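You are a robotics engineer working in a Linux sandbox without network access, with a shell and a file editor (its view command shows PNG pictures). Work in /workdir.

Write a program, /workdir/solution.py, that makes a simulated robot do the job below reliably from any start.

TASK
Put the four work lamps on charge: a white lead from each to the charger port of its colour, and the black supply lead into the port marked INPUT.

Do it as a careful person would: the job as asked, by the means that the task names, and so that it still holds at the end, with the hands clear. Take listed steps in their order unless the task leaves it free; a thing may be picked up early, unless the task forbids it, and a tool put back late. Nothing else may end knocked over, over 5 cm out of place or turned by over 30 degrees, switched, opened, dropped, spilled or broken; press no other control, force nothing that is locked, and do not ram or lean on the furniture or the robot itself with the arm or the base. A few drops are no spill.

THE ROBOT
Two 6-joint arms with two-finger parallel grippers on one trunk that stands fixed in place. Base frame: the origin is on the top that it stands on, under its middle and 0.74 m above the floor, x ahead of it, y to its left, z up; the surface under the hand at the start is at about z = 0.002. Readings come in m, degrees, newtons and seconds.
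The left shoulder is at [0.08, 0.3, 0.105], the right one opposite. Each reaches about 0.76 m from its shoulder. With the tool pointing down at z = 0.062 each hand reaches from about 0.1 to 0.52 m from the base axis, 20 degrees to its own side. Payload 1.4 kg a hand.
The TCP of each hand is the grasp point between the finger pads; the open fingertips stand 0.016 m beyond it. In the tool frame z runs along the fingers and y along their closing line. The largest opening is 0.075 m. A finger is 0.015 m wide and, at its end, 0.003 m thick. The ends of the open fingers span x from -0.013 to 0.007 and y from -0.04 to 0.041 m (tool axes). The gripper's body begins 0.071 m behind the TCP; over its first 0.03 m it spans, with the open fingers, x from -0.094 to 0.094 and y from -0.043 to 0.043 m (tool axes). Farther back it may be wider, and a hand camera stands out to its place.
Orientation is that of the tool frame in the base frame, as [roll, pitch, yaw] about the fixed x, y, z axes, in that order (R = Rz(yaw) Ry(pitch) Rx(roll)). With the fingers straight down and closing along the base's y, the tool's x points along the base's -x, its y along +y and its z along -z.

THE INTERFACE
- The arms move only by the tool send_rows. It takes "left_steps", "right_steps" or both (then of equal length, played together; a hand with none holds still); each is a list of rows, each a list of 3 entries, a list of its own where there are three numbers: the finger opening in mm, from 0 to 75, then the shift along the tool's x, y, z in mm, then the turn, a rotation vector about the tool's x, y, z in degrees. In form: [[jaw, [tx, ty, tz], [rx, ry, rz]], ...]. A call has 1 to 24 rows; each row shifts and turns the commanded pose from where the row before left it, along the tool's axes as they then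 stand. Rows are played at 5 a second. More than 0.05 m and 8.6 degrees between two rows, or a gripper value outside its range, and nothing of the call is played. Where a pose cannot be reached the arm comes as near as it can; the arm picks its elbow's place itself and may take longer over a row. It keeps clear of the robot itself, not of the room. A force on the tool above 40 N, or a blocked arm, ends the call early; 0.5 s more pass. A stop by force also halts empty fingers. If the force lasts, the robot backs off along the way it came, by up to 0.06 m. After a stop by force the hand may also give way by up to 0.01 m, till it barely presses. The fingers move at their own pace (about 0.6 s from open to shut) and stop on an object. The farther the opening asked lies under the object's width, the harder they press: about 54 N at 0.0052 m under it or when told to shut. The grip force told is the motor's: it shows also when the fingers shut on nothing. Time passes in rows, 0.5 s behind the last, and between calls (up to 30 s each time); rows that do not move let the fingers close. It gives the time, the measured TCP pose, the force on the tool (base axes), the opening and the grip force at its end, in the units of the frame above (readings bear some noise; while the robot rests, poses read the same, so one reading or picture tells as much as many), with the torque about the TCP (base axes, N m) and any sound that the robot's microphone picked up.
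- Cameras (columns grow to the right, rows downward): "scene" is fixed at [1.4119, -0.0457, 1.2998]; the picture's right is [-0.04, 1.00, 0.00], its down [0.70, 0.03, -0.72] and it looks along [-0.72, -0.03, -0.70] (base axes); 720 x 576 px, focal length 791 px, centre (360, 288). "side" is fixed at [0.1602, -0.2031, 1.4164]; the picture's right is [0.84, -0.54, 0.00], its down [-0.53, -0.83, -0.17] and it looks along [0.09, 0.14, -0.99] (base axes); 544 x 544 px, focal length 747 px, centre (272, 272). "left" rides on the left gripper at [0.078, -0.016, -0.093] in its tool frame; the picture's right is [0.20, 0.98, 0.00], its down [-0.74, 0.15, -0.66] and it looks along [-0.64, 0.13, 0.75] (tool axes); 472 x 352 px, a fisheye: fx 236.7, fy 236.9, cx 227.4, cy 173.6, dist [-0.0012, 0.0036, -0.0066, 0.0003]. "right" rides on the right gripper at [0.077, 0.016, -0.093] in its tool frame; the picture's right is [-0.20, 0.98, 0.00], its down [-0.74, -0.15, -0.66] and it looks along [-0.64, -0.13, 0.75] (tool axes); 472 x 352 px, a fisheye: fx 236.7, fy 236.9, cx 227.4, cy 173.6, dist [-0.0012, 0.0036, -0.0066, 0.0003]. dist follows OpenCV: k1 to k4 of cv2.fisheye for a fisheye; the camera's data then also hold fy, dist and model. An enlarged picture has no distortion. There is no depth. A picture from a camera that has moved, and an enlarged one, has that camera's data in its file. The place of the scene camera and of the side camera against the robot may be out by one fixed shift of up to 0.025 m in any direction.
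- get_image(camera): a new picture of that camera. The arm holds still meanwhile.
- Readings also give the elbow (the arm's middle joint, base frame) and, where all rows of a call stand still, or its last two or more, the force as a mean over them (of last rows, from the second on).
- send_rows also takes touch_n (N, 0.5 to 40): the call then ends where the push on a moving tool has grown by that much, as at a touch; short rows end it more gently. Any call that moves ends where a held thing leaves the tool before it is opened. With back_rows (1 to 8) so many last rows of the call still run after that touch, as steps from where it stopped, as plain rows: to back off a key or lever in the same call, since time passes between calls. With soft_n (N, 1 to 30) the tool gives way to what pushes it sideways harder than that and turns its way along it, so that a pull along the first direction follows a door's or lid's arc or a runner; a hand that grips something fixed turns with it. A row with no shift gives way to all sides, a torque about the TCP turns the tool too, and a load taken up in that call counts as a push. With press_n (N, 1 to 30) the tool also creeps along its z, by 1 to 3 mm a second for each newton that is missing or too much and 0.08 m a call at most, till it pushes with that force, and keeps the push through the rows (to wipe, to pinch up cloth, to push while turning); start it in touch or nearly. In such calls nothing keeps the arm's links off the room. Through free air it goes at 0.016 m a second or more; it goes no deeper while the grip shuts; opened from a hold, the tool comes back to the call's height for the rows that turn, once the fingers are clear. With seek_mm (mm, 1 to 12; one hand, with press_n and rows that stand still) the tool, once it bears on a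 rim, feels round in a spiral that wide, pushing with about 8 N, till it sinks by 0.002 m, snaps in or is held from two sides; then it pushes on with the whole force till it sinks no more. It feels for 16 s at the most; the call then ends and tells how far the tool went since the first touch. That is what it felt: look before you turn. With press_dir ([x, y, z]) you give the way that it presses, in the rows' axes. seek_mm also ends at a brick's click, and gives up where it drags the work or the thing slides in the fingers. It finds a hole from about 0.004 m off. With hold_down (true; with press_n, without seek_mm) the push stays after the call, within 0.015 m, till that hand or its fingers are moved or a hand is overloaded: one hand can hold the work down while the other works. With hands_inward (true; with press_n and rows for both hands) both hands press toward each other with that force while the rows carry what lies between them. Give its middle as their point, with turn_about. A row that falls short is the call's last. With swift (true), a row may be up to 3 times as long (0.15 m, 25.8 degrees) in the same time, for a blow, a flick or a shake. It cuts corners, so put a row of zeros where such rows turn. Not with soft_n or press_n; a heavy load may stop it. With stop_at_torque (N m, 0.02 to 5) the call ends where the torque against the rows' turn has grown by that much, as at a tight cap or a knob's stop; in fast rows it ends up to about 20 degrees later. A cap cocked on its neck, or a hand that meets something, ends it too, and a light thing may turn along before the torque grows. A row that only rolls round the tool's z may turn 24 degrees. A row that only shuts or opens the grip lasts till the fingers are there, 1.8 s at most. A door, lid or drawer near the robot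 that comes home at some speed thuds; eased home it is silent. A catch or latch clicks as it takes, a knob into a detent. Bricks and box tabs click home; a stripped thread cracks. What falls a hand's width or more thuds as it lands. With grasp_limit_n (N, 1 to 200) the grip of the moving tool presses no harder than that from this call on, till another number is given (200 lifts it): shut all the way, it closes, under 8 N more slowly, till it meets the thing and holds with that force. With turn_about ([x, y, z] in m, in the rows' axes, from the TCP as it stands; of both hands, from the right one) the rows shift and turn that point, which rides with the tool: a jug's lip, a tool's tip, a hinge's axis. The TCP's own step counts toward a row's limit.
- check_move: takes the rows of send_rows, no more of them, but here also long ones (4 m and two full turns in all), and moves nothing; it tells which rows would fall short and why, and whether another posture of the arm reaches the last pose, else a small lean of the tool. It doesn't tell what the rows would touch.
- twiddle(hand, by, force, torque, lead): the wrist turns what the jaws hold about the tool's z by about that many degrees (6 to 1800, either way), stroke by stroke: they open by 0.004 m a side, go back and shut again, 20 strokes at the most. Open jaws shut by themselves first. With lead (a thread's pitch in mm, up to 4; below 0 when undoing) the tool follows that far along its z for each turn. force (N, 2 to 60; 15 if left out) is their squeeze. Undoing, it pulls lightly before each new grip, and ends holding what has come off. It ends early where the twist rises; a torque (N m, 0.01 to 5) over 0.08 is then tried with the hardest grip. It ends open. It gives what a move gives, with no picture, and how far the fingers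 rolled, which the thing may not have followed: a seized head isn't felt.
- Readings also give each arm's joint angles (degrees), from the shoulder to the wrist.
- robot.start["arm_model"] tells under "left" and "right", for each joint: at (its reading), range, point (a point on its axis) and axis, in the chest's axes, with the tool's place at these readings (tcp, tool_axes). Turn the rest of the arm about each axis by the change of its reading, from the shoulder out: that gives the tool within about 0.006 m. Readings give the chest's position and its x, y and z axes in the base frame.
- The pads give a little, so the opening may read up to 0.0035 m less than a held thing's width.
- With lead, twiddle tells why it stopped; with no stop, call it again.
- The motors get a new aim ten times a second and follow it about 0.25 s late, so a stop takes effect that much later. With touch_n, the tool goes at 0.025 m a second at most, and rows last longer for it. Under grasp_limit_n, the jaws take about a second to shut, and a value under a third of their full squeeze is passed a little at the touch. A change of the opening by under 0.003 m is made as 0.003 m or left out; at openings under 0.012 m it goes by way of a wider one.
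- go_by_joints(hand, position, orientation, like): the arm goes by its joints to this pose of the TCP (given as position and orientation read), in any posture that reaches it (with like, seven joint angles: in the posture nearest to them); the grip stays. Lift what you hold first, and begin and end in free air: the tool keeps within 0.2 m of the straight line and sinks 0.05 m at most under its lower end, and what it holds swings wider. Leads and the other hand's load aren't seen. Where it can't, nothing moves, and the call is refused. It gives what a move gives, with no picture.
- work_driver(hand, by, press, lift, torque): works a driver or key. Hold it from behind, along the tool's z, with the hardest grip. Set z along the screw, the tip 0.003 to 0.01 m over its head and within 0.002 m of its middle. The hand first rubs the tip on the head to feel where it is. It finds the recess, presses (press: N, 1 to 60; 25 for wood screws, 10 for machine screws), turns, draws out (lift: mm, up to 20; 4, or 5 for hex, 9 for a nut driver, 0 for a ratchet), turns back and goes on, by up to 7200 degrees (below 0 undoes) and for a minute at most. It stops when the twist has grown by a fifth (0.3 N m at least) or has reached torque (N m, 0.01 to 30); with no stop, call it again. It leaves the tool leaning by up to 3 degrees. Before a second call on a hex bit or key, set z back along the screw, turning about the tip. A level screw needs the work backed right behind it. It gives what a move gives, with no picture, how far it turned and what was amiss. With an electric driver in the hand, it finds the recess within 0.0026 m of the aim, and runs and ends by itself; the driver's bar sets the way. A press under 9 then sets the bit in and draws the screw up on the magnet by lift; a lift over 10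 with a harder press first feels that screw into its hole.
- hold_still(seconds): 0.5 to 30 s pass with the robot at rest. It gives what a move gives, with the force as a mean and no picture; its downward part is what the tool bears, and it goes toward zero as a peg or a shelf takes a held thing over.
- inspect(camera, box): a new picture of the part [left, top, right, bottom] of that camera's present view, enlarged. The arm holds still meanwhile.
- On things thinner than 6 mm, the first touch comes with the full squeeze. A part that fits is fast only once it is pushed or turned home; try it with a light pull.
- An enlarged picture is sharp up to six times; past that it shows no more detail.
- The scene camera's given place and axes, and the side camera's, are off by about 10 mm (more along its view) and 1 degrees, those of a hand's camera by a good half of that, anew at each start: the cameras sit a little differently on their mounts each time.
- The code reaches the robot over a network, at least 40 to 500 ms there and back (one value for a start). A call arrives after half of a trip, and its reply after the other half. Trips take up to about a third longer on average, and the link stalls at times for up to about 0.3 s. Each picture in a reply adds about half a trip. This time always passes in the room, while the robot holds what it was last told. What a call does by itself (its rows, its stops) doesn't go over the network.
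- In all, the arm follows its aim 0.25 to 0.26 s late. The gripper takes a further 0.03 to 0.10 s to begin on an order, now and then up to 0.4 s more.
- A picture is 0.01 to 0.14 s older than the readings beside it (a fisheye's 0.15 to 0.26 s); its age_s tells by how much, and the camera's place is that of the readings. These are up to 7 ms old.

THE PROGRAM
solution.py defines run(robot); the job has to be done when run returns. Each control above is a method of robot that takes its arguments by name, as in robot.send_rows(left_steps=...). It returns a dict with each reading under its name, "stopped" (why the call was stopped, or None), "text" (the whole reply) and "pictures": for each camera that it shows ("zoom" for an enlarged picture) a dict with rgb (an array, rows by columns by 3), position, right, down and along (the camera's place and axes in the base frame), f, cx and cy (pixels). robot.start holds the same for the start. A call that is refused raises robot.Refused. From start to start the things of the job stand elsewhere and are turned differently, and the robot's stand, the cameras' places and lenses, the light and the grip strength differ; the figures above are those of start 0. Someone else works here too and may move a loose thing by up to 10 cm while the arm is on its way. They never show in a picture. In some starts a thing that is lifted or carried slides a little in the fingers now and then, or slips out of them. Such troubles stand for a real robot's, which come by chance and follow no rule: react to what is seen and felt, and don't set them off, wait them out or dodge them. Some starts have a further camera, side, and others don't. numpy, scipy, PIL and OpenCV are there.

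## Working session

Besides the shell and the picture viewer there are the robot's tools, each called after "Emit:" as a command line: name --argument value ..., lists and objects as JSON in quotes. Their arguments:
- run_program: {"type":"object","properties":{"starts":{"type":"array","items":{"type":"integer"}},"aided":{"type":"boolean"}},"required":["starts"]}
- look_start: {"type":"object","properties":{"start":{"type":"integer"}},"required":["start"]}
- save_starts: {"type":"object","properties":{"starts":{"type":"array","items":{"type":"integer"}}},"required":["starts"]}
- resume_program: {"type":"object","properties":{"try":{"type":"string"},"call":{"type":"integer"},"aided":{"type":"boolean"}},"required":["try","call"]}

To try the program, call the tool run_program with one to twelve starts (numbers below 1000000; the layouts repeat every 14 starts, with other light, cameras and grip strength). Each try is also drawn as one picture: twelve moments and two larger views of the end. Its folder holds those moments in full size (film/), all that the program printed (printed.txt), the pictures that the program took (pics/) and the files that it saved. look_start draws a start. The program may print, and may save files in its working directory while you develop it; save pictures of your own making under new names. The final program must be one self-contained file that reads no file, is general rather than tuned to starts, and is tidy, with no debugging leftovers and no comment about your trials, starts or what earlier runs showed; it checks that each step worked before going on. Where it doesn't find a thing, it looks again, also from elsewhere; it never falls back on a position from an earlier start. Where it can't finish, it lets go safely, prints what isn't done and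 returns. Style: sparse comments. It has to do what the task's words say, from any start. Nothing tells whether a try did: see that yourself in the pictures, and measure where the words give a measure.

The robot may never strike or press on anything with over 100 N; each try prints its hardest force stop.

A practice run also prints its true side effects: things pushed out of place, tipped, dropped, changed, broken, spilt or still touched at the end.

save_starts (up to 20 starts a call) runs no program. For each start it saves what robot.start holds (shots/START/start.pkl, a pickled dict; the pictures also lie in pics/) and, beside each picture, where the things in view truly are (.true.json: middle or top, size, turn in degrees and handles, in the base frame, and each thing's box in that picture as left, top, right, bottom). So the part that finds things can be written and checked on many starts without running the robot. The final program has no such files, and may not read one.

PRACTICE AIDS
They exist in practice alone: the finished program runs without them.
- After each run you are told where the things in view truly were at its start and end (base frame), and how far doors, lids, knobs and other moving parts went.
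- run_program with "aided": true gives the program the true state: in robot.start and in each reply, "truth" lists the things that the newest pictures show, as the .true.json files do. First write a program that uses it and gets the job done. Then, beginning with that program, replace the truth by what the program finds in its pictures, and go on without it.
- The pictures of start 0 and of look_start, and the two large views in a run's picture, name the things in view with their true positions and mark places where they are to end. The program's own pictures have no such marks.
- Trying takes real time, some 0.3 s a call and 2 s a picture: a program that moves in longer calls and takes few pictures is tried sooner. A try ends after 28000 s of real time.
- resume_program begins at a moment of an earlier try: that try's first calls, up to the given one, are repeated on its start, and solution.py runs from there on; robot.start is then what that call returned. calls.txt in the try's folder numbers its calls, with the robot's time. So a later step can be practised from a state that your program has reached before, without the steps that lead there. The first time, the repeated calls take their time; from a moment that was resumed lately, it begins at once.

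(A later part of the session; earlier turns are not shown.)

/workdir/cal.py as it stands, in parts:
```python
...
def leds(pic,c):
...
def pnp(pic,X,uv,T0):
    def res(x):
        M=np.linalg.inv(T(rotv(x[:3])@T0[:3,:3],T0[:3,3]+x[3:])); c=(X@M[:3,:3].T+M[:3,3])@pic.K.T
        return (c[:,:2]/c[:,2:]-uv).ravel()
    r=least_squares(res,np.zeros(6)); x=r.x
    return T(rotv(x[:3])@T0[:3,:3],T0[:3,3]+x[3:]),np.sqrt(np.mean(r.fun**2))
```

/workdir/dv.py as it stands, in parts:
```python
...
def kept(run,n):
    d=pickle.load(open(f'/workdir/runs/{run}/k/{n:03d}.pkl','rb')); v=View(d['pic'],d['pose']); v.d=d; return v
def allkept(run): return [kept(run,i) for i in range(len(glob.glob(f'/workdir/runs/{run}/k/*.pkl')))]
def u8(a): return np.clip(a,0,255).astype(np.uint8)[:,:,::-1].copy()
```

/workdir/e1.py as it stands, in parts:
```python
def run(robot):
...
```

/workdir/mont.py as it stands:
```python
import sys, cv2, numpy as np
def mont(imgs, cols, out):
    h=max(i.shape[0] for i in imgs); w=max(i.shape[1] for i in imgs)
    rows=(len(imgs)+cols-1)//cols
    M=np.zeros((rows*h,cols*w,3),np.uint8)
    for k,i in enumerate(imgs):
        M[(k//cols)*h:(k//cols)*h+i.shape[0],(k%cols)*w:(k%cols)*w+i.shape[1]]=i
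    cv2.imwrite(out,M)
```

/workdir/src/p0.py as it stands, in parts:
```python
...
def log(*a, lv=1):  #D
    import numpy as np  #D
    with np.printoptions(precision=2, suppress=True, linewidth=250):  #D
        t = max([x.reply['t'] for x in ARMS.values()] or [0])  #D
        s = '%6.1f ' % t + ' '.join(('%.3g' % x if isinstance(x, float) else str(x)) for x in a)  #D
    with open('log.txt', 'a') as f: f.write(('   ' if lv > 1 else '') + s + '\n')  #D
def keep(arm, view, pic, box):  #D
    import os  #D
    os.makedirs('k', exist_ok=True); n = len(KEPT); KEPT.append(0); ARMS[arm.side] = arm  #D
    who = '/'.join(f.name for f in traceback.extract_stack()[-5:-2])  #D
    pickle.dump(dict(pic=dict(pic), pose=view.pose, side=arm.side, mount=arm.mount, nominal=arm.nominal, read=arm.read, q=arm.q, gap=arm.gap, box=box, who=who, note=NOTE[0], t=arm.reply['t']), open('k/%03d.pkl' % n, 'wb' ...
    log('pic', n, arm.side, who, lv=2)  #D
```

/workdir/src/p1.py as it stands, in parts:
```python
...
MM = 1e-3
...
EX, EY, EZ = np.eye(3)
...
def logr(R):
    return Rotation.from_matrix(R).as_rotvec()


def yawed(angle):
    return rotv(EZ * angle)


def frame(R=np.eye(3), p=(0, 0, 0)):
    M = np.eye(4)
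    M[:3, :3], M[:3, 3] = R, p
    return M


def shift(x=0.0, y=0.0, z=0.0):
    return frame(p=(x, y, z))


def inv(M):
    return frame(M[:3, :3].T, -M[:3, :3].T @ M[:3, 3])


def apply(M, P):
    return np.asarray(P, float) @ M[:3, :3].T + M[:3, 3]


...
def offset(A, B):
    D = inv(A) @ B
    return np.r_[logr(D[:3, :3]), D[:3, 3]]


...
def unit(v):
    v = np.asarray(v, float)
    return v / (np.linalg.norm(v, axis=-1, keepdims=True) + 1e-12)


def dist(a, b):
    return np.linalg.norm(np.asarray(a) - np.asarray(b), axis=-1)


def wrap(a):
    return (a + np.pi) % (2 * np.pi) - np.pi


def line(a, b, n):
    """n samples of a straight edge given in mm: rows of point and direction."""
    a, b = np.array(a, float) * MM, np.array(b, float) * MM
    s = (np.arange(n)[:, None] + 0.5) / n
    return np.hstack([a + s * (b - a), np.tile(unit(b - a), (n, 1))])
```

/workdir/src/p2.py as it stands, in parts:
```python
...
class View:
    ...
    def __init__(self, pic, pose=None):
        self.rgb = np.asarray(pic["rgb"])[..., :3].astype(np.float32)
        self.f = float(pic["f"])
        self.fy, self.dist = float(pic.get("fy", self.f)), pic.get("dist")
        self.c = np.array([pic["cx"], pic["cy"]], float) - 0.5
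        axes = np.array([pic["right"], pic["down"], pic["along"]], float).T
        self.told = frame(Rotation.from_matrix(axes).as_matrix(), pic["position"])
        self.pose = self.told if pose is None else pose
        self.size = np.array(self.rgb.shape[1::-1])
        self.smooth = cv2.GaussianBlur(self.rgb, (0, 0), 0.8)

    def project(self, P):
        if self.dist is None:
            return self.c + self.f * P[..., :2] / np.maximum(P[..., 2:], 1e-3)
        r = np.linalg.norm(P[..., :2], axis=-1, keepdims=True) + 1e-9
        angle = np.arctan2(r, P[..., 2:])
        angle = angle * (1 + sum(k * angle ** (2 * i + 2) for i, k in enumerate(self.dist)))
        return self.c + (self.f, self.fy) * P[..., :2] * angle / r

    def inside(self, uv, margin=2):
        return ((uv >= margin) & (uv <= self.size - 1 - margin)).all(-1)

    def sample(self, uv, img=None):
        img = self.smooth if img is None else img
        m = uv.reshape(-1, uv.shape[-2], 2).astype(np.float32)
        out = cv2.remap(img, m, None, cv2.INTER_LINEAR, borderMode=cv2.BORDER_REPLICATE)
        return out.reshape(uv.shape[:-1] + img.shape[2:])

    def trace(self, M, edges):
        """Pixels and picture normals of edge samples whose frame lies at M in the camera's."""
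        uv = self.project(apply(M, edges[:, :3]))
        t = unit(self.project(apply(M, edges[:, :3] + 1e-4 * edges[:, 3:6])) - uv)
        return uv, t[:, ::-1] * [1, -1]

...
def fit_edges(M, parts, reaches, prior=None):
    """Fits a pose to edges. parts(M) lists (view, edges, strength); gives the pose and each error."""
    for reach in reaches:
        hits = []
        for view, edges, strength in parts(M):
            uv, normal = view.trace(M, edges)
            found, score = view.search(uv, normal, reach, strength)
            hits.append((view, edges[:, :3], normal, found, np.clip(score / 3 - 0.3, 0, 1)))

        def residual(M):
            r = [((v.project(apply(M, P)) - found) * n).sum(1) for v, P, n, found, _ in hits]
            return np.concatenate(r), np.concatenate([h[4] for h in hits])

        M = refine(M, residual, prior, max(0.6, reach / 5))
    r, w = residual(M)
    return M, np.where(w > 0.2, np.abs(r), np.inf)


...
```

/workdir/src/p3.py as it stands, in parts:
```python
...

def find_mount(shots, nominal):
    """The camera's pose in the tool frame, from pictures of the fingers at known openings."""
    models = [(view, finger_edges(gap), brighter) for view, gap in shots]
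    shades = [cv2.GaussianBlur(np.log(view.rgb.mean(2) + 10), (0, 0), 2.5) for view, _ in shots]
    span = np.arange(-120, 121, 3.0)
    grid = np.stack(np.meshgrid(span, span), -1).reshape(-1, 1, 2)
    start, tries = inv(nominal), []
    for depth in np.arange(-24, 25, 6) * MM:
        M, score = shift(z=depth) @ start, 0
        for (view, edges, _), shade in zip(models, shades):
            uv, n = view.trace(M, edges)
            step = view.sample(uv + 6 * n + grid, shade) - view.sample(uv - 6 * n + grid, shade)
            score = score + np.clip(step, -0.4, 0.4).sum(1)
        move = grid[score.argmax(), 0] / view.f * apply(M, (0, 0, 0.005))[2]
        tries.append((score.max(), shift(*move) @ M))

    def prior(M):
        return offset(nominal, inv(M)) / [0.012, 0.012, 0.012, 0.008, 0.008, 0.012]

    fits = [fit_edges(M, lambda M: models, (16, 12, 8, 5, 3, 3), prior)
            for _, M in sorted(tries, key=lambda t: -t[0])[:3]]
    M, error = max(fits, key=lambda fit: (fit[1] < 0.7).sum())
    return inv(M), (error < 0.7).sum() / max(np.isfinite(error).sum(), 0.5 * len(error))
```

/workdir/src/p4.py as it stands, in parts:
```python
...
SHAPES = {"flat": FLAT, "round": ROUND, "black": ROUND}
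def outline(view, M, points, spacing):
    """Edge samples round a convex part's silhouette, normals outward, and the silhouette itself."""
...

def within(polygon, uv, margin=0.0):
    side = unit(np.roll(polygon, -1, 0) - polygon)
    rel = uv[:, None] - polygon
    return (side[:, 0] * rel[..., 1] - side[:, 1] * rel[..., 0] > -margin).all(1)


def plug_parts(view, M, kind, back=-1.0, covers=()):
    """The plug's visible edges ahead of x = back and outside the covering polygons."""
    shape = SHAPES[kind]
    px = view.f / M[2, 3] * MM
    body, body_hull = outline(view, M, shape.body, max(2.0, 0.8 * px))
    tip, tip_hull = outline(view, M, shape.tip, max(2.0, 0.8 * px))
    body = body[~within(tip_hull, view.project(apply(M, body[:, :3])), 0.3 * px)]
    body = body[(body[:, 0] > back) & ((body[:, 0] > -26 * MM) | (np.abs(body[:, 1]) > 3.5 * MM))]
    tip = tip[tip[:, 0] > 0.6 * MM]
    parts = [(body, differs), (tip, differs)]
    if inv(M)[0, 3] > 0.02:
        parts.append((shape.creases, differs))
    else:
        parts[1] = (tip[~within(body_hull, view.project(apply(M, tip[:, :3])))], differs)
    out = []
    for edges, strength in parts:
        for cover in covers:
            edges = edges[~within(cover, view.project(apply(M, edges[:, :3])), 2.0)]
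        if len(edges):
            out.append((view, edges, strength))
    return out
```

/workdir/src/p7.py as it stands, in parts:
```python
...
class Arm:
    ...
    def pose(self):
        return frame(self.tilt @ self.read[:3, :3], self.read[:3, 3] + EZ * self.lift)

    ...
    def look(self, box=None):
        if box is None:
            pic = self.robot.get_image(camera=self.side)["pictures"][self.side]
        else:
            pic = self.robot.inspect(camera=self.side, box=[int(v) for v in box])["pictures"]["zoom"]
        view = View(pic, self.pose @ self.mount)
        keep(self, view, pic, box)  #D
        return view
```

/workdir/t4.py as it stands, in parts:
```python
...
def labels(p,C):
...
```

```bash
cd /workdir; grep -v pic runs/009_start10/log.txt | cut -c1-190 | head -32; cat > t15.py <<'E'
from dv import *
V=allkept('009_start10')
mont([u8(v.rgb) for v in V if v.d['gap']>0.07 or v.d['gap']<0.017][:8],4,'v/a.png')
mont([u8(v.rgb) for v in V if v.d['gap']>0.07 or v.d['gap']<0.017][8:],5,'v/b.png')
E
python t15.py
```

```text
      0.0 move left [330. 200.  80.] err [-1.3 -0.5 -0.9] [ 0.09 -0.05  0.3  -0.09 -0.16 -0.01] [ 17.13 -11.81  23.83 -12.71   0.61  16.83]
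   4.9 left [ 0.19 -0.43  0.32  4.07 -0.31  4.93] 0.968
   7.2 0.33 0.03 0.12 True
      9.7 move left [330.  30. 120.] err [-0.1 -0.2  1.3] [-0.11 -0.29  0.16 -0.19 -0.38 -0.31] [ 22.95  19.86 -37.36  17.35   0.16  23.05]
   9.7 0.21 0.03 0.16 True
     12.1 move left [210.  30. 160.] err [-1.2  0.8 -0.3] [ 0.12 -0.58  0.75 -0.46  0.05  0.02] [ 13.72 -18.95  17.95   1.32   0.38  13.92]
  12.1 0.21 0.22 0.16 True
     15.1 move left [210. 220. 160.] err [ 0.3 -1.9  4.8] [ 0.71  0.04 -1.22  0.8   0.38  0.91] [-32.03 -26.3   26.32   0.26  -0.05 -31.93]
  15.1 0.33 0.22 0.12 True
     17.7 move left [330. 220. 120.] err [ 2.   0.8 -1.2] [-0.12  0.15  0.05 -0.46  0.17 -0.22] [ -8.82  24.3  -13.61 -10.31  -0.38  -9.02]
     21.9 move left [275.  95.  45.] err [ 0.  -0.2 -0.3] [-0.07  0.03  0.05 -0.06 -0.14  0.23] [ 24.15   3.72  12.47 -16.04  -0.24  24.25]
     23.7 move left [290.  95.  90.] err [-1.2  1.1  0.5] [-0.03 -0.37  0.35  0.01  0.   -0.03] [ -1.48   0.49 -11.18  10.68   0.14  -1.78]
     26.3 move left [275. -50.  45.] err [-0.9  0.5 -3.4] [-0.04  0.8  -0.43  0.52 -0.21  0.16] [ 16.73  23.17 -23.74   0.57  -0.    16.73]
     28.2 move left [290. -50.  90.] err [0.7 0.2 3. ] [-0.13 -0.2  -0.36  0.27 -0.11 -0.13] [ -1.52   1.77 -14.11  11.45   0.21  -1.71]
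     32.9 move left [300. 450. 120.] err [ 0.3  0.8 -2.2] [ 0.14  0.44  0.06 -0.2   0.5   0.24] [-79.68 -30.18  37.66  -7.19   0.11 -79.68]
     32.9 move right [ 330. -200.   80.] err [-0.2  1.2 -0.2] [ 0.11  0.28 -0.25  0.23 -0.19  0.11] [ 17.16 -12.49  26.26 -14.96   0.61  17.06]
  37.9 right [ 0.58 -0.01  0.47 -3.45  3.38 -2.46] 0.963
  40.0 0.33 -0.38 0.12 True
     42.7 move right [ 330. -380.  120.] err [-1.7 -2.2  0.3] [-0.37 -0.28  0.27 -0.04  0.19 -0.27] [-32.1   -2.28  -6.41   8.44   0.19 -32.1 ]
  42.7 0.21 -0.38 0.16 True
     45.2 move right [ 210. -380.  160.] err [2.1 0.7 0.9] [ 0.6  -0.27 -0.1  -0.37  0.24  0.5 ] [ -7.74 -24.05  14.56   9.55  -0.19  -7.84]
  45.2 0.21 -0.18 0.16 True
     48.2 move right [ 210. -180.  160.] err [ 2.2  0.4 -1.3] [-0.4   0.47 -0.06 -0.34 -0.28 -0.4 ] [53.58  4.22 -3.04 -0.43 -0.24 53.68]
  48.2 0.33 -0.18 0.12 True
     50.8 move right [ 330. -180.  120.] err [0.3 0.2 1.7] [-0.02 -0.35 -0.01 -0.11 -0.14 -0.32] [-10.44  22.63 -14.95  -7.74   0.27 -10.44]
     54.5 move right [ 275. -180.   45.] err [ 0.9 -2.7  1.3] [-0.54  0.07 -0.36  0.55  0.1  -0.34] [  4.09  -7.76  27.02 -18.97   0.21   4.29]
     56.3 move right [ 290. -180.   90.] err [2.2 0.3 1.1] [-0.06  0.67 -0.97  0.56  0.1  -0.06] [ -0.67   0.5  -10.82  10.05  -0.1   -0.87]
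     58.6 move right [ 275. -115.   45.] err [-2.  -0.2 -0.4] [ 0.15 -0.02  0.18  0.2  -0.01  0.35] [11.95  5.62  4.06 -9.95 -0.1  11.95]
     60.4 move right [ 290. -115.   90.] err [-0.5  0.5  0.7] [ 0.11 -0.18  0.04 -0.   -0.03  0.11] [ -1.66   0.52 -11.28  10.4    0.01  -1.86]
     63.1 move right [ 275. -260.   45.] err [1.8 1.6 1.5] [ 0.35  0.26 -0.64  0.34  0.31  1.15] [-25.35 -12.17  24.45 -12.14   0.03 -25.35]
     64.9 move right [ 290. -260.   90.] err [1.5 2.3 0.9] [ 0.48  0.38 -0.6   0.23  0.1   0.48] [ -0.82   0.51 -10.7   10.23  -0.31  -1.62]
     67.5 move right [ 300. -450.  120.] err [-2.3  0.5  0.9] [ 0.12 -0.62  0.55 -0.07  0.49  0.32] [-36.65   8.65 -16.29   7.63  -0.1  -36.65]
```

View /workdir/v/a.png

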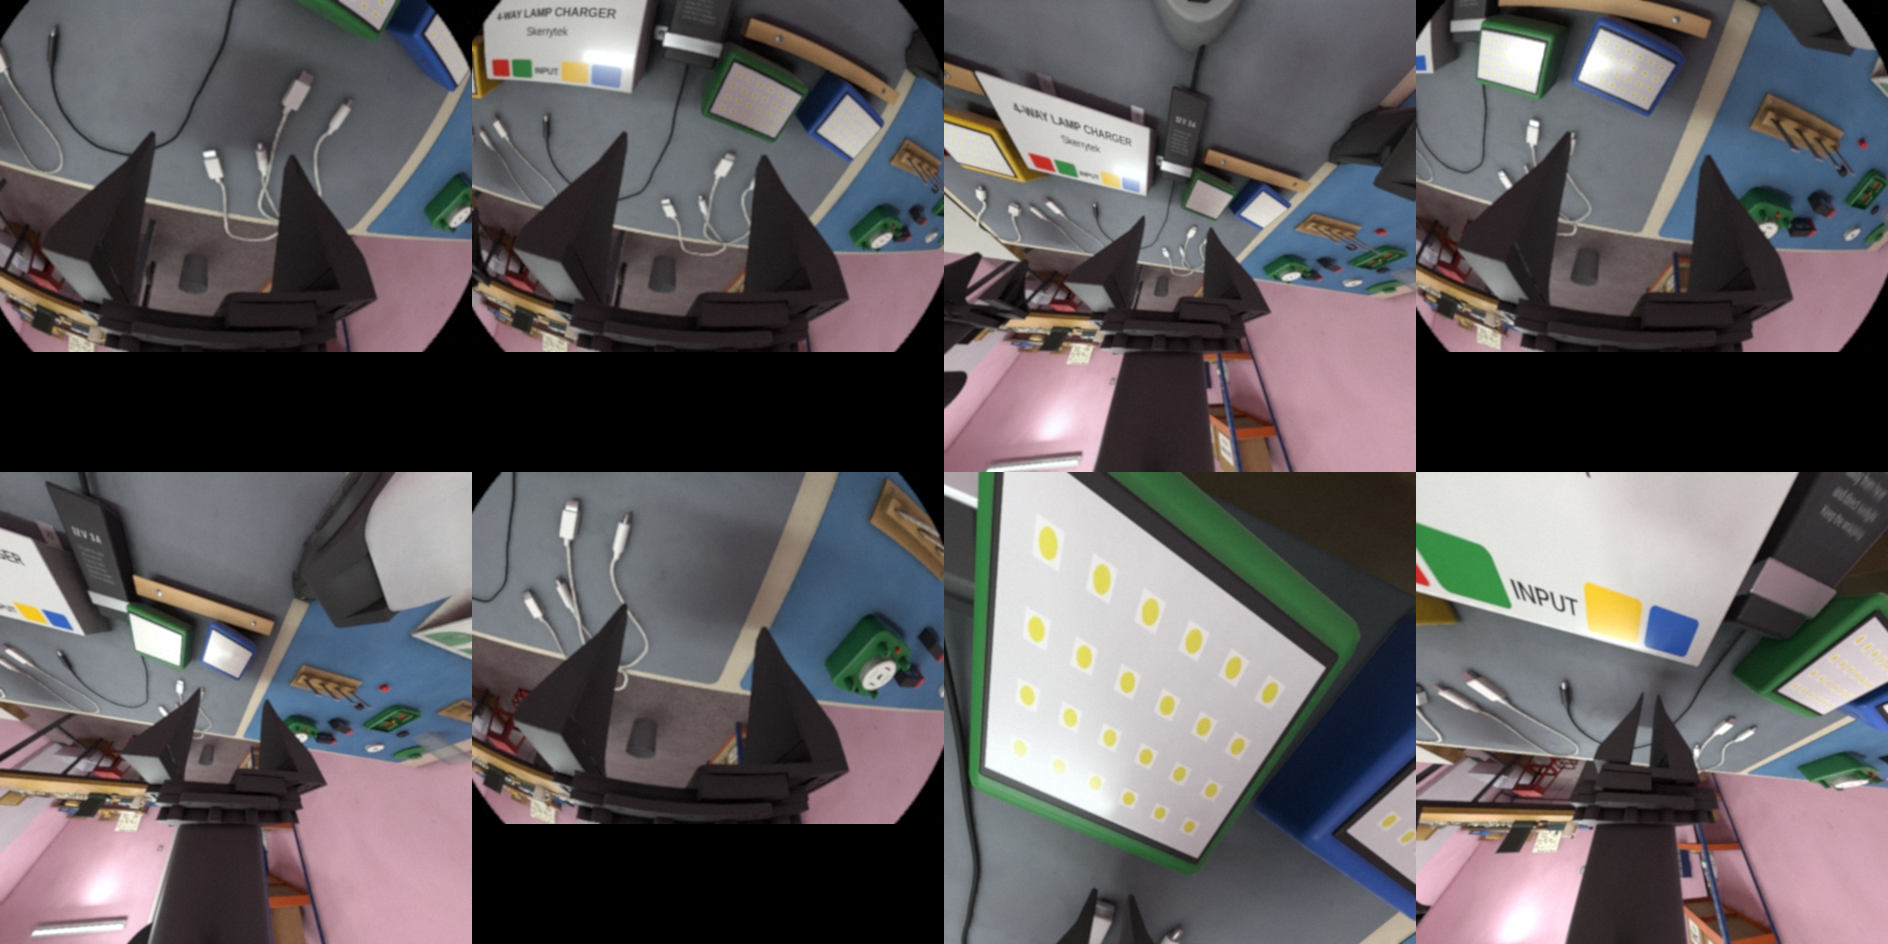

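```bash
cd /workdir; cat >> src/p2.py <<'E'
class Map:
    """A level plane seen from above; rows run along x, columns along y."""

    def __init__(self, x, y, z, cell):
        self.origin, self.cell, self.z = np.array([x[0], y[0]]), cell, z
        g = np.meshgrid(np.arange(x[0], x[1], cell), np.arange(y[0], y[1], cell), indexing="ij")
        self.points = np.stack(g + (np.full_like(g[0], z),) if isinstance(g, tuple) else [*g, np.full_like(g[0], z)], -1)

    def draw(self, view):
        P = apply(inv(view.pose), self.points)
        uv = view.project(P)
        seen = view.inside(uv) & (unit(P)[..., 2] > (0.54 if view.dist is not None else 0.2))
        return view.sample(uv, view.rgb), seen

    def place(self, index):
        return np.r_[self.origin + np.asarray(index) * self.cell, self.z]


E
python - <<'E'
s=open('/workdir/src/p2.py').read()
s=s.replace("np.stack(g + (np.full_like(g[0], z),) if isinstance(g, tuple) else [*g, np.full_like(g[0], z)], -1)","np.stack([*g, np.full_like(g[0], z)], -1)")
open('/workdir/src/p2.py','w').write(s)
E
cat > t16.py <<'E'
from dv import *
import cal
V=allkept('009_start10'); v=V[8]; print(v.d['box'],v.f)
class P(cal.Pic):
    def __init__(s,v): s.rgb=v.rgb.astype(np.uint8); s.K=np.array([[v.f,0,v.c[0]+.5],[0,v.f,v.c[1]+.5],[0,0,1]]); s.T=v.pose
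p=P(v); g,uv=cal.leds(p,(0.21,0.095)); X=np.c_[g*[.011333,.010625],np.zeros(len(g))]
Tc,e=cal.pnp(p,X,uv,shift(-.21,-.095,-.054)@v.pose); print(len(g),e); v.pose=Tc
m=Map((-.04,.04),(-.045,.045),0,.0001); im,_=m.draw(v); 
g=im.mean(2)
for name,prof,o in(('x',g[:,400:500].mean(1),-40),('y',g[370:430].mean(0),-45)):
    d=np.abs(np.gradient(prof)); print(name,[round(o+i*.1,2) for i in range(1,len(d)-1) if d[i]>d[i-1] and d[i]>d[i+1] and d[i]>3])
y=(im[...,0]+im[...,1])/2-im[...,2]; print('led r',np.sqrt((y[150:450,100:800]>55).sum()/18/np.pi)*.1, y[150:450,100:800].max())
ims=[u8(im)]
m=Map((0.03,.33),(-.2,.35),0.054,.001)
ims.append(np.vstack([u8(m.draw(V[k])[0]*m.draw(V[k])[1][...,None]) for k in (3,4)]))
V=allkept('009_start2')
ims.append(np.vstack([u8(m.draw(V[k])[0]*m.draw(V[k])[1][...,None]) for k in (3,4)]))
cv2.imwrite('v/a.png',np.hstack([cv2.resize(ims[0],(675,600)),ims[1],ims[2]]))
E
python t16.py
```

```text
[110, 0, 400, 60] 250.3
24 0.1672463301806737
x [-32.3, -27.6, -27.1, -25.1, 25.2, 27.7]
y [-39.1, -36.6, -36.1, -35.1, 35.2]
led r 1.523834183797815 129.76953Traceback (most recent call last):
  File "/workdir/t16.py", line 18, in <module>
    cv2.imwrite('v/a.png',np.hstack([cv2.resize(ims[0],(675,600)),ims[1],ims[2]]))
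                          ~~~~~~~~~^^^^^^^^^^^^^^^^^^^^^^^^^^^^^^^^^^^^^^^^^^^^^^
    return _nx.concatenate(arrs, 1, dtype=dtype, casting=casting)
           ~~~~~~~~~~~~~~~^^^^^^^^^^^^^^^^^^^^^^^^^^^^^^^^^^^^^^^
ValueError: all the input array dimensions except for the concatenation axis must match exactly, but along dimension 0, the array at index 0 has size 600 and the array at index 1 has size 602
```

View /workdir/v/a.png

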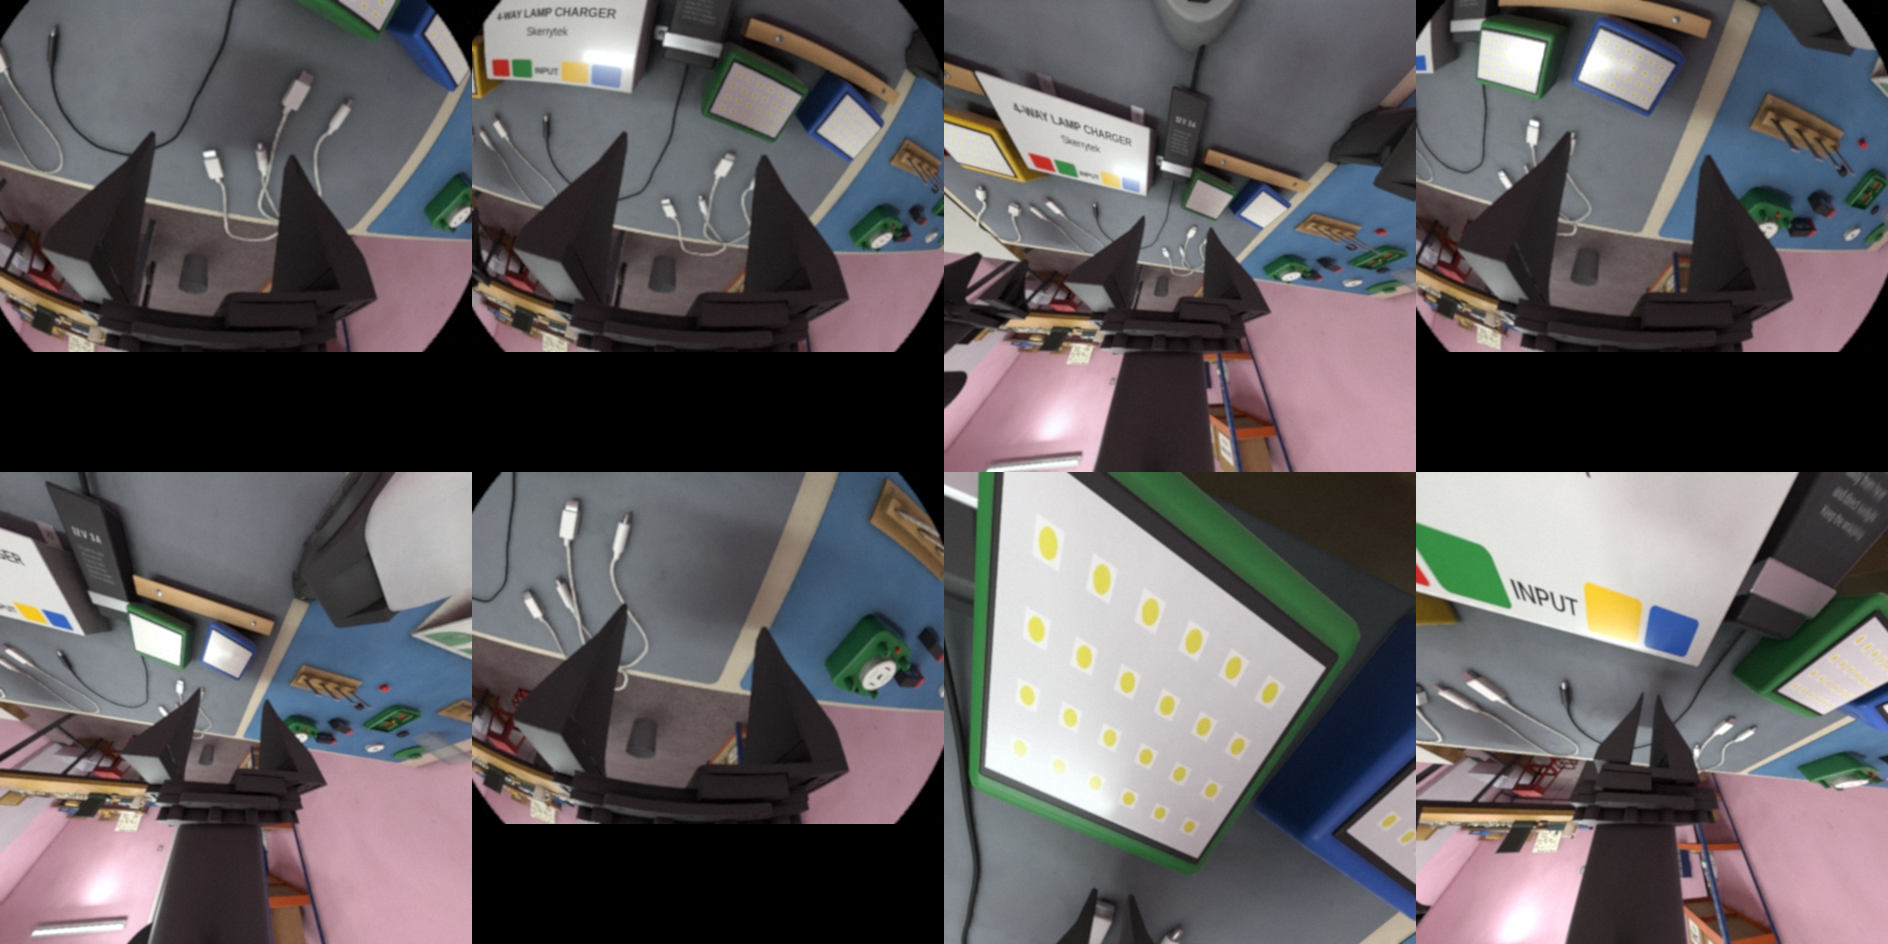

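```bash
cd /workdir; python - <<'E'
s=open('src/p2.py').read()
s=s[:s.index('class Map:')]+'''class Map:
    """A picture laid onto a level plane; rows run along x, columns along y."""

    def __init__(self, view, x, y, z, cell):
        grid = np.meshgrid(np.arange(x[0], x[1], cell), np.arange(y[0], y[1], cell), indexing="ij")
        self.points, self.cell = np.stack([*grid, np.full_like(grid[0], z)], -1), cell
        P = apply(inv(view.pose), self.points)
        self.rgb, self.seen = view.sample(view.project(P), view.rgb), view.sees(P)

    def sweep(self, layers, angles, score, apart):
        """Best places and headings by score(box); box gives a layer's mean over a patch (mm) and its share seen."""
        rows, cols = self.seen.shape
        size = int(np.hypot(rows, cols)) + 2
        seen = self.seen.astype(np.float32)
        best, facing = np.full((rows, cols), -np.inf, np.float32), np.zeros((rows, cols))
        for angle in angles:
            A = cv2.getRotationMatrix2D(((cols - 1) / 2, (rows - 1) / 2), -np.degrees(angle), 1)
            A[:, 2] += (size - cols) / 2, (size - rows) / 2
            turned = [cv2.warpAffine(layer * seen, A, (size, size)) for layer in [*layers, seen]]
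            memory = {}

            def mean(k, shape):
                if (k, shape) not in memory:
                    memory[k, shape] = cv2.blur(turned[k], shape, borderType=cv2.BORDER_CONSTANT)
                return memory[k, shape]

            def box(k, x, y, length, width):
                shape = tuple(2 * int(v * MM / self.cell / 2) + 1 for v in (width, length))
                B = A + [[0, 0, y * MM / self.cell], [0, 0, x * MM / self.cell]]
                total, share = (cv2.warpAffine(mean(i, shape), B, (cols, rows), flags=cv2.WARP_INVERSE_MAP | 1)
                                for i in (k, len(layers)))
                return total / np.maximum(share, 1e-3), share

            value = score(box)
            facing[value > best] = angle
            best = np.maximum(best, value)
        peaks = np.argwhere((best == ndimage.maximum_filter(best, 2 * int(apart / self.cell) + 1)) & (best > 0))
        found = [(float(best[i, j]), frame(yawed(facing[i, j]), self.points[i, j])) for i, j in peaks]
        return sorted(found, key=lambda f: -f[0])


def around(p, radius):
    return (p[0] - radius, p[0] + radius), (p[1] - radius, p[1] + radius)


'''
s=s.replace('''        self.smooth = cv2.GaussianBlur(self.rgb, (0, 0), 0.8)
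''','''        self.smooth = cv2.GaussianBlur(self.rgb, (0, 0), 0.8)
        self.covers = []
''')
s=s.replace('''    def sample(self, uv, img=None):''','''    def sees(self, P):
        """Whether points in the camera's frame are in the picture and clear of the fingers."""
        seen = self.inside(self.project(P)) & (unit(P)[..., 2] > (0.2 if self.dist is None else 0.54))
        for cover in self.covers:
            seen &= ~within(cover, P[..., :2] / np.maximum(P[..., 2:], 1e-3), 0.003)
        return seen

    def sample(self, uv, img=None):''')
s=s.replace('''        for view, edges, strength in parts(M):
            uv, normal = view.trace(M, edges)
''','''        for view, edges, strength in parts(M):
            edges = edges[view.sees(apply(M, edges[:, :3]))]
            if not len(edges):
                continue
            uv, normal = view.trace(M, edges)
''')
s=s.replace('''
        def residual(M):
            r = [((v.project''','''        if not hits:
            return M, np.full(1, np.inf)

        def residual(M):
            r = [((v.project''')
open('src/p2.py','w').write(s)
s=open('src/p4.py').read()
a=s.index('def within('); b=s.index('def plug_parts')
s=s[:a]+s[b:]
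s=s[:s.index('def plug_parts')]+'''def plug_parts(view, M, kind, back=-1.0):
    """The plug's visible edges ahead of x = back."""
    shape = SHAPES[kind]
    px = view.f / M[2, 3] * MM
    body, body_hull = outline(view, M, shape.body, max(2.0, 0.8 * px))
    tip, tip_hull = outline(view, M, shape.tip, max(2.0, 0.8 * px))
    body = body[(body[:, 0] > back) & ((body[:, 0] > -26 * MM) | (np.abs(body[:, 1]) > 3.5 * MM))]
    body = body[~within(tip_hull, view.project(apply(M, body[:, :3])), 0.3 * px)]
    tip = tip[tip[:, 0] > 0.6 * MM]
    if inv(M)[0, 3] > 0.02 and px > 4:
        tip = np.vstack([tip, shape.creases])
    else:
        tip = tip[~within(body_hull, view.project(apply(M, tip[:, :3])))]
    return [(view, body, differs), (view, tip, differs)]


'''
open('src/p4.py','w').write(s)
s=open('src/p1.py').read()
s+='''def within(polygon, points, margin=0.0):
    """Whether points lie in a convex polygon, as cv2.convexHull orders it."""
    inside = True
    for corner, side in zip(polygon, unit(np.roll(polygon, -1, 0) - polygon)):
        inside = inside & (side[0] * (points[..., 1] - corner[1]) - side[1] * (points[..., 0] - corner[0]) > -margin)
    return inside


'''
open('src/p1.py','w').write(s)
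s=open('src/p3.py').read()
s=s.replace('''def find_mount(''','''def finger_covers(mount, gap):
    """What the fingers hide, as polygons on the camera's unit plane."""
    pieces = [[(6, 0, 16), (6, 3, 16), (-4, 0, 16), (6, 8, -12), (6, 0, -12), (-30, 0, -12)],
              [(6, 8, -11), (6, 0, -11), (-30, 0, -11), (6, 32, -68), (6, 0, -68), (-80, 0, -68), (-80, 32, -68)]]
    covers = []
    for side, piece in itertools.product((-1, 1), pieces):
        P = apply(inv(mount), (np.array(piece) * MM + EY * gap / 2) * [1, side, 1])
        covers.append(cv2.convexHull((P[:, :2] / P[:, 2:]).astype(np.float32))[:, 0])
    return covers


def find_mount(''')
open('src/p3.py','w').write(s)
s=open('src/p7.py').read()
s=s.replace('''        keep(self, view''','''        view.covers = finger_covers(self.mount, self.gap)
        keep(self, view''')
open('src/p7.py','w').write(s)
s=open('dv.py').read()
s=s.replace("v.d=d; return v","v.d=d; v.covers=finger_covers(d['mount'],d['gap']); return v")
open('dv.py','w').write(s)
E
cat > src/p5.py <<'E'
# ---------------------------------------------------------------- lamps and charger
# Their frames lie on top, x toward the side with the ports.

TABLE_Z, TOP_Z = 2 * MM, 54 * MM
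LABELS = (-64, -32, 32, 64)
HUES = {"red": 0, "yellow": 48, "green": 130, "blue": 222}
LAMP_PORT = frame(yawed(np.pi), (35 * MM, 0, -26.1 * MM))
CHARGER_PORT = frame(yawed(np.pi), (13.4 * MM, 0, -26 * MM))


def rectangle(x, y, length, width, n, cut=2.5):
    a, b = length / 2, width / 2
    ends = [((a, cut - b), (a, b - cut)), ((a - cut, b), (cut - a, b)),
            ((-a, b - cut), (-a, cut - b)), ((cut - a, -b), (a - cut, -b))]
    return np.vstack([line((x + p[0], y + p[1], 0), (x + q[0], y + q[1], 0), n) for p, q in ends])


def dot(x, y, r):
    a = np.arange(8) * np.pi / 4
    return np.c_[(x + r * np.cos(a)) * MM, (y + r * np.sin(a)) * MM, 0 * a, -np.sin(a), np.cos(a), 0 * a]


PANEL = rectangle(0, 0, 50.3, 70.3, 24)
LEDS = np.vstack([dot((i - 1.5) * 11.333, (j - 2.5) * 10.625, 1.6) for i in range(4) for j in range(6)])
LABEL_EDGES = np.vstack([rectangle(0, y, 19.8, 28, 12) for y in LABELS])


def leaves_white(gradient, colour):
    return 100 * gradient.max(-1) / (colour.mean(-1) + 30)


def enters_white(gradient, colour):
    return -100 * gradient.min(-1) / (colour.mean(-1) + 30)


def leaves_yellow(gradient, colour):
    return 100 * (gradient[..., :2].mean(-1) - gradient[..., 2]) / (colour.mean(-1) + 30)


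def colour_at(view, M, points):
    """The name of the colour that a view shows at these points (mm) of a frame, or None."""
    P = apply(inv(view.pose) @ M, np.array(points) * MM)
    P = P[view.sees(P)]
    if len(P) < len(points) / 3:
        return None
    hsv = cv2.cvtColor(view.sample(view.project(P)[None]) / 255, cv2.COLOR_RGB2HSV)[0]
    votes = {name: hsv[np.abs(wrap(np.radians(hsv[:, 0] - hue))) < (0.42 if hue < 60 else 0.75), 1]
             for name, hue in HUES.items()}
    name = max(votes, key=lambda n: votes[n].sum())
    return name if (votes[name] > 0.25).sum() > 0.4 * len(P) else None


def upright(view, guess):
    """A loose prior that keeps a fitted top about level and at its height."""
    return lambda M: offset(guess, view.pose @ M) / [0.06, 0.06, 1, 0.1, 0.1, 0.008]


def reach_px(view, M, length):
    ends = view.project(apply(M, np.array([[0, 0, 0], [0, length, 0]])))
    return float(np.clip(np.round(dist(*ends)), 3, 25))


def fit_lamp(view, guess):
    M = inv(view.pose) @ guess
    wide, prior = reach_px(view, M, 6 * MM), upright(view, guess)
    panel = [(view, PANEL, enters_white_from_rim)]
    M, error = fit_edges(M, lambda M: panel, (wide, wide, wide // 2 + 1, 3), prior)
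    if wide >= 9:
        M, error = fit_edges(M, lambda M: panel + [(view, LEDS, leaves_yellow)], (3, 2, 2), prior)
    good = (error < 1).sum() > 0.6 * len(error) and len(error) > (130 if wide >= 9 else 60)
    return view.pose @ M if good else None


def find_lamps(view, x, y):
    """Lamps whose light panel shows in this part of the table, as (colour, pose)."""
    top = Map(view, x, y, TOP_Z, 1.5 * MM)

    def score(box):
        inner, share = box(0, 0, 0, 46, 66)
        value, sides = np.where(share > 0.55, 3.0, 0), 0
        for dx, dy, length, width in ((29, 0, 5, 60), (-29, 0, 5, 60), (0, 39, 40, 5), (0, -39, 40, 5)):
            rim, seen = box(0, dx, dy, length, width)
            value, sides = np.minimum(value, np.where(seen > 0.25, inner - rim, 3)), sides + (seen > 0.25)
        return np.where(sides >= 3, value + 0.2 * sides - 1.2, 0).astype(np.float32)

    found = []
    rim = rectangle(0, 0, 60, 79, 8, 6)[:, :3] / MM
    for _, guess in top.sweep([np.log(top.rgb.min(2) + 25)], np.radians(np.arange(-48, 49, 4)), score, 0.04)[:6]:
        M = fit_lamp(view, guess)
        colour = None if M is None else colour_at(view, M, rim)
        if colour and abs(M[2, 3] - TOP_Z) < 0.025 and M[2, 2] > 0.97:
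            found.append((colour, M))
    return found


def label_colours(view, M):
    return [colour_at(view, M, [(x, y + dy, 0) for x in (-5, 0, 5) for dy in (-8, 0, 8)]) for y in LABELS]


def find_charger(view, x, y, colours=None):
    """The charger's pose by its row of labels. Once their colours are known, two of them are enough."""
    top = Map(view, x, y, TOP_Z, 1.5 * MM)
    vivid = (top.rgb.max(2) - top.rgb.min(2)) / (top.rgb.max(2) + 20)

    def score(box):
        value, count = 0, 0
        for y in LABELS:
            label, share = box(0, 0, y, 16, 24)
            ground = np.maximum(box(0, -14, y, 6, 24)[0], box(0, 0, y - 18 * np.sign(y) * (1 if abs(y) < 40 else -1), 16, 5)[0])
            value, count = value + (share > 0.5) * (np.minimum(label - ground, 0.6) - 0.2), count + (share > 0.5)
        return np.where(count >= (2 if colours else 4), value, 0).astype(np.float32)

    for _, guess in top.sweep([vivid], np.radians(np.arange(-16, 17, 2)), score, 0.02)[:4]:
        M = inv(view.pose) @ guess
        wide = reach_px(view, M, 3.5 * MM)
        M, error = fit_edges(M, lambda M: [(view, LABEL_EDGES, enters_white)], (wide, wide, wide // 2 + 1, 3, 2),
                             upright(view, guess))
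        seen = label_colours(view, view.pose @ M)
        if colours:
            same = [a == b for a, b in zip(seen, colours) if a]
            right = len(same) >= 2 and all(same)
        else:
            right = len(set(seen) - {None}) == 4
        if right and (error < 1).sum() > max(70, 0.6 * len(error)):
            return view.pose @ M, seen
    return None, None


E
python - <<'E'
s=open('/workdir/src/p5.py').read()
s=s.replace('''def leaves_white(gradient, colour):
    return 100 * gradient.max(-1) / (colour.mean(-1) + 30)
''','''def leaves_white(gradient, colour):
    return -100 * gradient.min(-1) / (colour.mean(-1) + 30)
''').replace('''def enters_white(gradient, colour):
    return -100 * gradient.min(-1) / (colour.mean(-1) + 30)
''','''def enters_white(gradient, colour):
    return 100 * gradient.max(-1) / (colour.mean(-1) + 30)
''').replace("(gradient[..., :2].mean(-1) - gradient[..., 2])","(gradient[..., 2] - gradient[..., :2].mean(-1))").replace("enters_white_from_rim","leaves_white")
s=s.replace('''    return np.vstack([line((x + p[0], y + p[1], 0), (x + q[0], y + q[1], 0), n) for p, q in ends])''','''    return np.vstack([line((x + q[0], y + q[1], 0), (x + p[0], y + p[1], 0), n) for p, q in ends])''').replace("0 * a, -np.sin(a), np.cos(a), 0 * a]","0 * a, np.sin(a), -np.cos(a), 0 * a]")
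open('/workdir/src/p5.py','w').write(s)
E
cat > t17.py <<'E'
from dv import *
import time
def p6(M): return np.r_[M[:3,3]*1000,np.degrees(logr(M[:3,:3]))].round(1)
for run in('009_start2','009_start7','009_start10'):
    cols=None
    for i,v in enumerate(allkept(run)):
        if 0.017<v.d['gap']<0.07: continue
        t=time.time(); c=v.pose[:3,3]
        L=find_lamps(v,(0.02,0.33),(c[1]-.25,c[1]+.25)); M,s=find_charger(v,(0.1,0.32),(c[1]-.25,c[1]+.25),cols)
        if M is not None and cols is None: cols=s
        print(run[4:],i,v.d['side'][0],(v.d['read'][:3,3]*1000).round(),*[f'{c[0]}{p6(M)}' for c,M in L],'' if M is None else f'CH{p6(M)} {[x and x[0] for x in s]}')
print(time.time()-t)
E
python t17.py | sed 's/  */ /g'
```

```text
start2 2 l [330. 28. 121.] 
start2 3 l [210. 33. 162.] g[216.3 105.3 60.6 -0.3 0.5 -4.7] CH[ 199. -109.1 55.6 1.1 5.7 -3.6] ['r', 'g', 'y', 'b']
start2 4 l [210. 33. 162.] b[ 87.8 130.6 64. -0. 0.4 26.3] g[216.5 105.9 60.8 -0.4 0.2 -4.8] CH[ 199.3 -109.5 54.9 0.6 9.2 -4. ] ['r', 'g', 'y', 'b']
start2 5 l [209. 223. 160.] g[200.5 107.5 55.4 1.2 1. -4.5] 
start2 6 l [209. 223. 160.] g[200.2 108.1 56.7 1.3 1.3 -4.5] 
start2 7 l [330. 220. 119.] 
start2 8 l [277. 94. 47.] g[213.4 107.8 56.4 0.7 0.9 -4.7] 
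start2 9 l [273. -52. 42.] CH[ 204.5 -108.4 58.6 0.3 3. -3.9] [None, 'g', 'y', 'b']
start2 12 r [ 328. -381. 119.] 
start2 13 r [ 211. -378. 162.] y[ 205.2 -248.1 58.7 -0.1 1. -3. ] r[ 187.7 -373.8 56.6 -0.1 0.6 -2.4] 
start2 14 r [ 211. -378. 162.] r[ 187.7 -373.5 57.4 0.2 0.1 -2.3] y[ 205.6 -247.3 58.3 -0.2 1.1 -3. ] 
start2 15 r [ 213. -180. 160.] r[ 185. -371.4 57.8 -0.1 1.7 -2. ] y[ 202.7 -246.8 56.2 1. 0.5 -2.4] CH[ 203.8 -114. 55.6 0.7 5.7 -0.1] ['r', 'g', 'y', 'b']
start2 16 r [ 213. -180. 160.] r[ 185. -370.9 58.6 0.2 1.8 -2. ] y[ 203.3 -246.9 55.2 0.7 0.8 -2.5] CH[ 204.2 -113.6 54.9 1.2 8.6 0.2] ['r', 'g', 'y', 'b']
start2 17 r [ 330. -180. 119.] 
start2 18 r [ 273. -180. 45.] y[ 206.5 -247. 56.4 0.6 2.3 -2.7] CH[ 206.7 -114.3 57. 0.9 2.1 -0.2] ['r', 'g', 'y', None]
start2 19 r [ 276. -114. 48.] y[ 206.4 -246.2 56.4 0.4 2.5 -2.8] CH[ 206.5 -114.6 56.9 0.9 3.1 -0.1] ['r', 'g', 'y', 'b']
start2 20 r [ 274. -259. 45.] y[ 207. -248. 55.6 0.6 1.1 -2.7] 
start7 2 l [330. 28. 123.] 
start7 3 l [210. 29. 162.] b[198. 116.4 58.5 -1. 0.1 4.4] CH[ 206.2 -116.5 58.5 -0. 3.2 0. ] ['r', 'g', 'y', 'b']
start7 4 l [210. 29. 162.] g[ 89.1 100.5 59.1 -0.8 0.2 -6.7] b[198.2 117.1 58.5 -1.4 -0.5 4.2] CH[ 206.3 -116.7 58.3 -0.5 5.5 -0.3] ['r', 'g', 'y', 'b']
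start7 5 l [210. 220. 160.] b[197.5 120.4 56.6 -0.1 -0.2 4.7] 
start7 6 l [210. 220. 160.] g[ 88. 104. 57.2 -0.3 0.6 -6.8] b[197. 121.1 57.9 0.5 0. 4.7] 
start7 7 l [331. 220. 119.] 
start7 8 l [276. 94. 48.] b[198.4 118. 55.3 -0.2 0.2 4.2] 
start7 9 l [274. -50. 41.] CH[ 206.1 -116.8 58.6 -0.7 1.3 -0.4] [None, 'g', 'y', 'b']
start7 12 r [ 330. -381. 118.] 
start7 13 r [ 210. -380. 160.] y[ 178.1 -268.5 52.8 -3.2 0.3 -0.2] r[ 197.5 -401.2 58.8 -1.4 1. 20.1] CH[ 197.6 -114.2 32.5 -1. 3. 2.7] ['r', 'g', None, None]
start7 14 r [ 210. -380. 160.] y[ 177.8 -267.7 55.5 1.4 3.1 0.9] r[ 197.2 -400.4 60.5 -0.8 1.2 20.3] CH[ 197.1 -115.3 34.5 -1.1 6.4 2.7] ['r', 'g', 'y', 'b']
start7 15 r [ 211. -178. 158.] r[ 210.8 -389.1 62. -0.4 -1. 19.9] y[ 192. -258.7 57.5 -0.1 -1.7 0.2] CH[ 208.5 -117.5 51.7 -0.7 4.4 2.2] ['r', 'g', 'y', 'b']
start7 16 r [ 211. -178. 158.] r[ 210.6 -387.2 63.6 -0.1 -0.7 19.9] y[ 192.5 -258.4 57.6 -1.1 -0.2 -0.1] CH[ 209.4 -116.8 50.5 -0.3 9.3 2.5] ['r', 'g', 'y', 'b']
start7 17 r [ 333. -179. 122.] 
start7 18 r [ 274. -181. 44.] y[ 189.9 -257.6 54.9 -1.9 -1.2 0.2] CH[ 204.8 -116.1 50.4 -1.2 2.1 2.2] ['r', 'g', 'y', 'b']
start7 19 r [ 274. -115. 46.] y[ 192.1 -254.9 55.6 -1.5 -1.1 -0. ] CH[ 207.1 -114.9 52.2 -0.8 4.1 2.2] ['r', 'g', 'y', 'b']
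start7 20 r [ 273. -260. 45.] y[ 186.5 -261. 52.4 -2. -0.9 0.2] 
start10 2 l [330. 30. 121.] 
start10 3 l [209. 31. 160.] g[205.1 83.4 60.9 -1.3 0.1 -11.5] CH[ 202.5 -115.5 54.1 0.9 6.5 -2.5] ['r', 'g', 'y', 'b']
start10 4 l [209. 31. 160.] g[203.8 82.7 65.3 -1.1 3. -11.7] CH[ 202.6 -115.9 53.7 0.4 11.5 -3. ] ['r', 'g', 'y', 'b']
start10 5 l [210. 218. 165.] b[195.2 202.1 56.8 -0.1 -1.5 -16.1] g[196.4 92.1 56.5 1.8 -0.1 -10.5] 
start10 6 l [210. 218. 165.] b[194.5 202.5 60.1 -0.3 -0.3 -16.2] g[195.9 93.7 59.1 2.1 0.7 -10.6] 
start10 7 l [332. 221. 119.] 
start10 8 l [275. 95. 45.] g[202.2 88.2 54.1 0.7 -0.6 -11.1] 
start10 9 l [274. -50. 42.] g[208.9 84.3 57.8 1.1 0.2 -10.9] CH[ 204.1 -113.5 55.8 -0.4 5.8 -2.8] [None, 'g', 'y', 'b']
start10 12 r [ 328. -382. 120.] 
start10 13 r [ 212. -379. 161.] y[ 205.3 -265.4 59.7 0.6 1. -0.2] r[ 206.7 -374.9 57.2 2.2 0.1 9.6] 
start10 14 r [ 212. -379. 161.] y[ 205.3 -265.4 60.8 0.6 2.4 -0.1] r[ 206. -374.2 59.4 2.4 1.2 9.6] 
start10 15 r [ 212. -180. 159.] r[ 211.9 -372.6 57.2 1.1 0.9 9.7] y[ 209. -264.4 61.5 -2.8 5.2 -0.9] CH[ 199.6 -114.7 54. 0.7 10.6 2.9] ['r', 'g', 'y', 'b']
start10 16 r [ 212. -180. 159.] y[ 208.6 -262.4 64.4 -2.6 7.6 -0.8] r[ 211.5 -369.9 58.9 1.4 1.2 9.6] g[182.7 66. 65. -0.4 1.5 -5.6] CH[ 200.6 -113.5 52.5 0.7 15.4 3. ] ['r', 'g', 'y', 'b']
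start10 17 r [ 330. -180. 122.] 
start10 18 r [ 276. -183. 46.] y[ 215.7 -269.4 56.3 -0.3 2. 0.2] CH[ 202.9 -119. 57. 1.4 7. 3. ] ['r', 'g', 'y', 'b']
start10 19 r [ 273. -115. 45.] y[ 219.1 -268.6 56.4 -0.5 2.1 0.2] CH[ 206.7 -119.5 56.7 0.8 9.6 2.9] ['r', 'g', 'y', 'b']
start10 20 r [ 277. -258. 46.] y[ 212.6 -270. 55.6 1.1 1.2 0.5] 
0.4599587917327881
```

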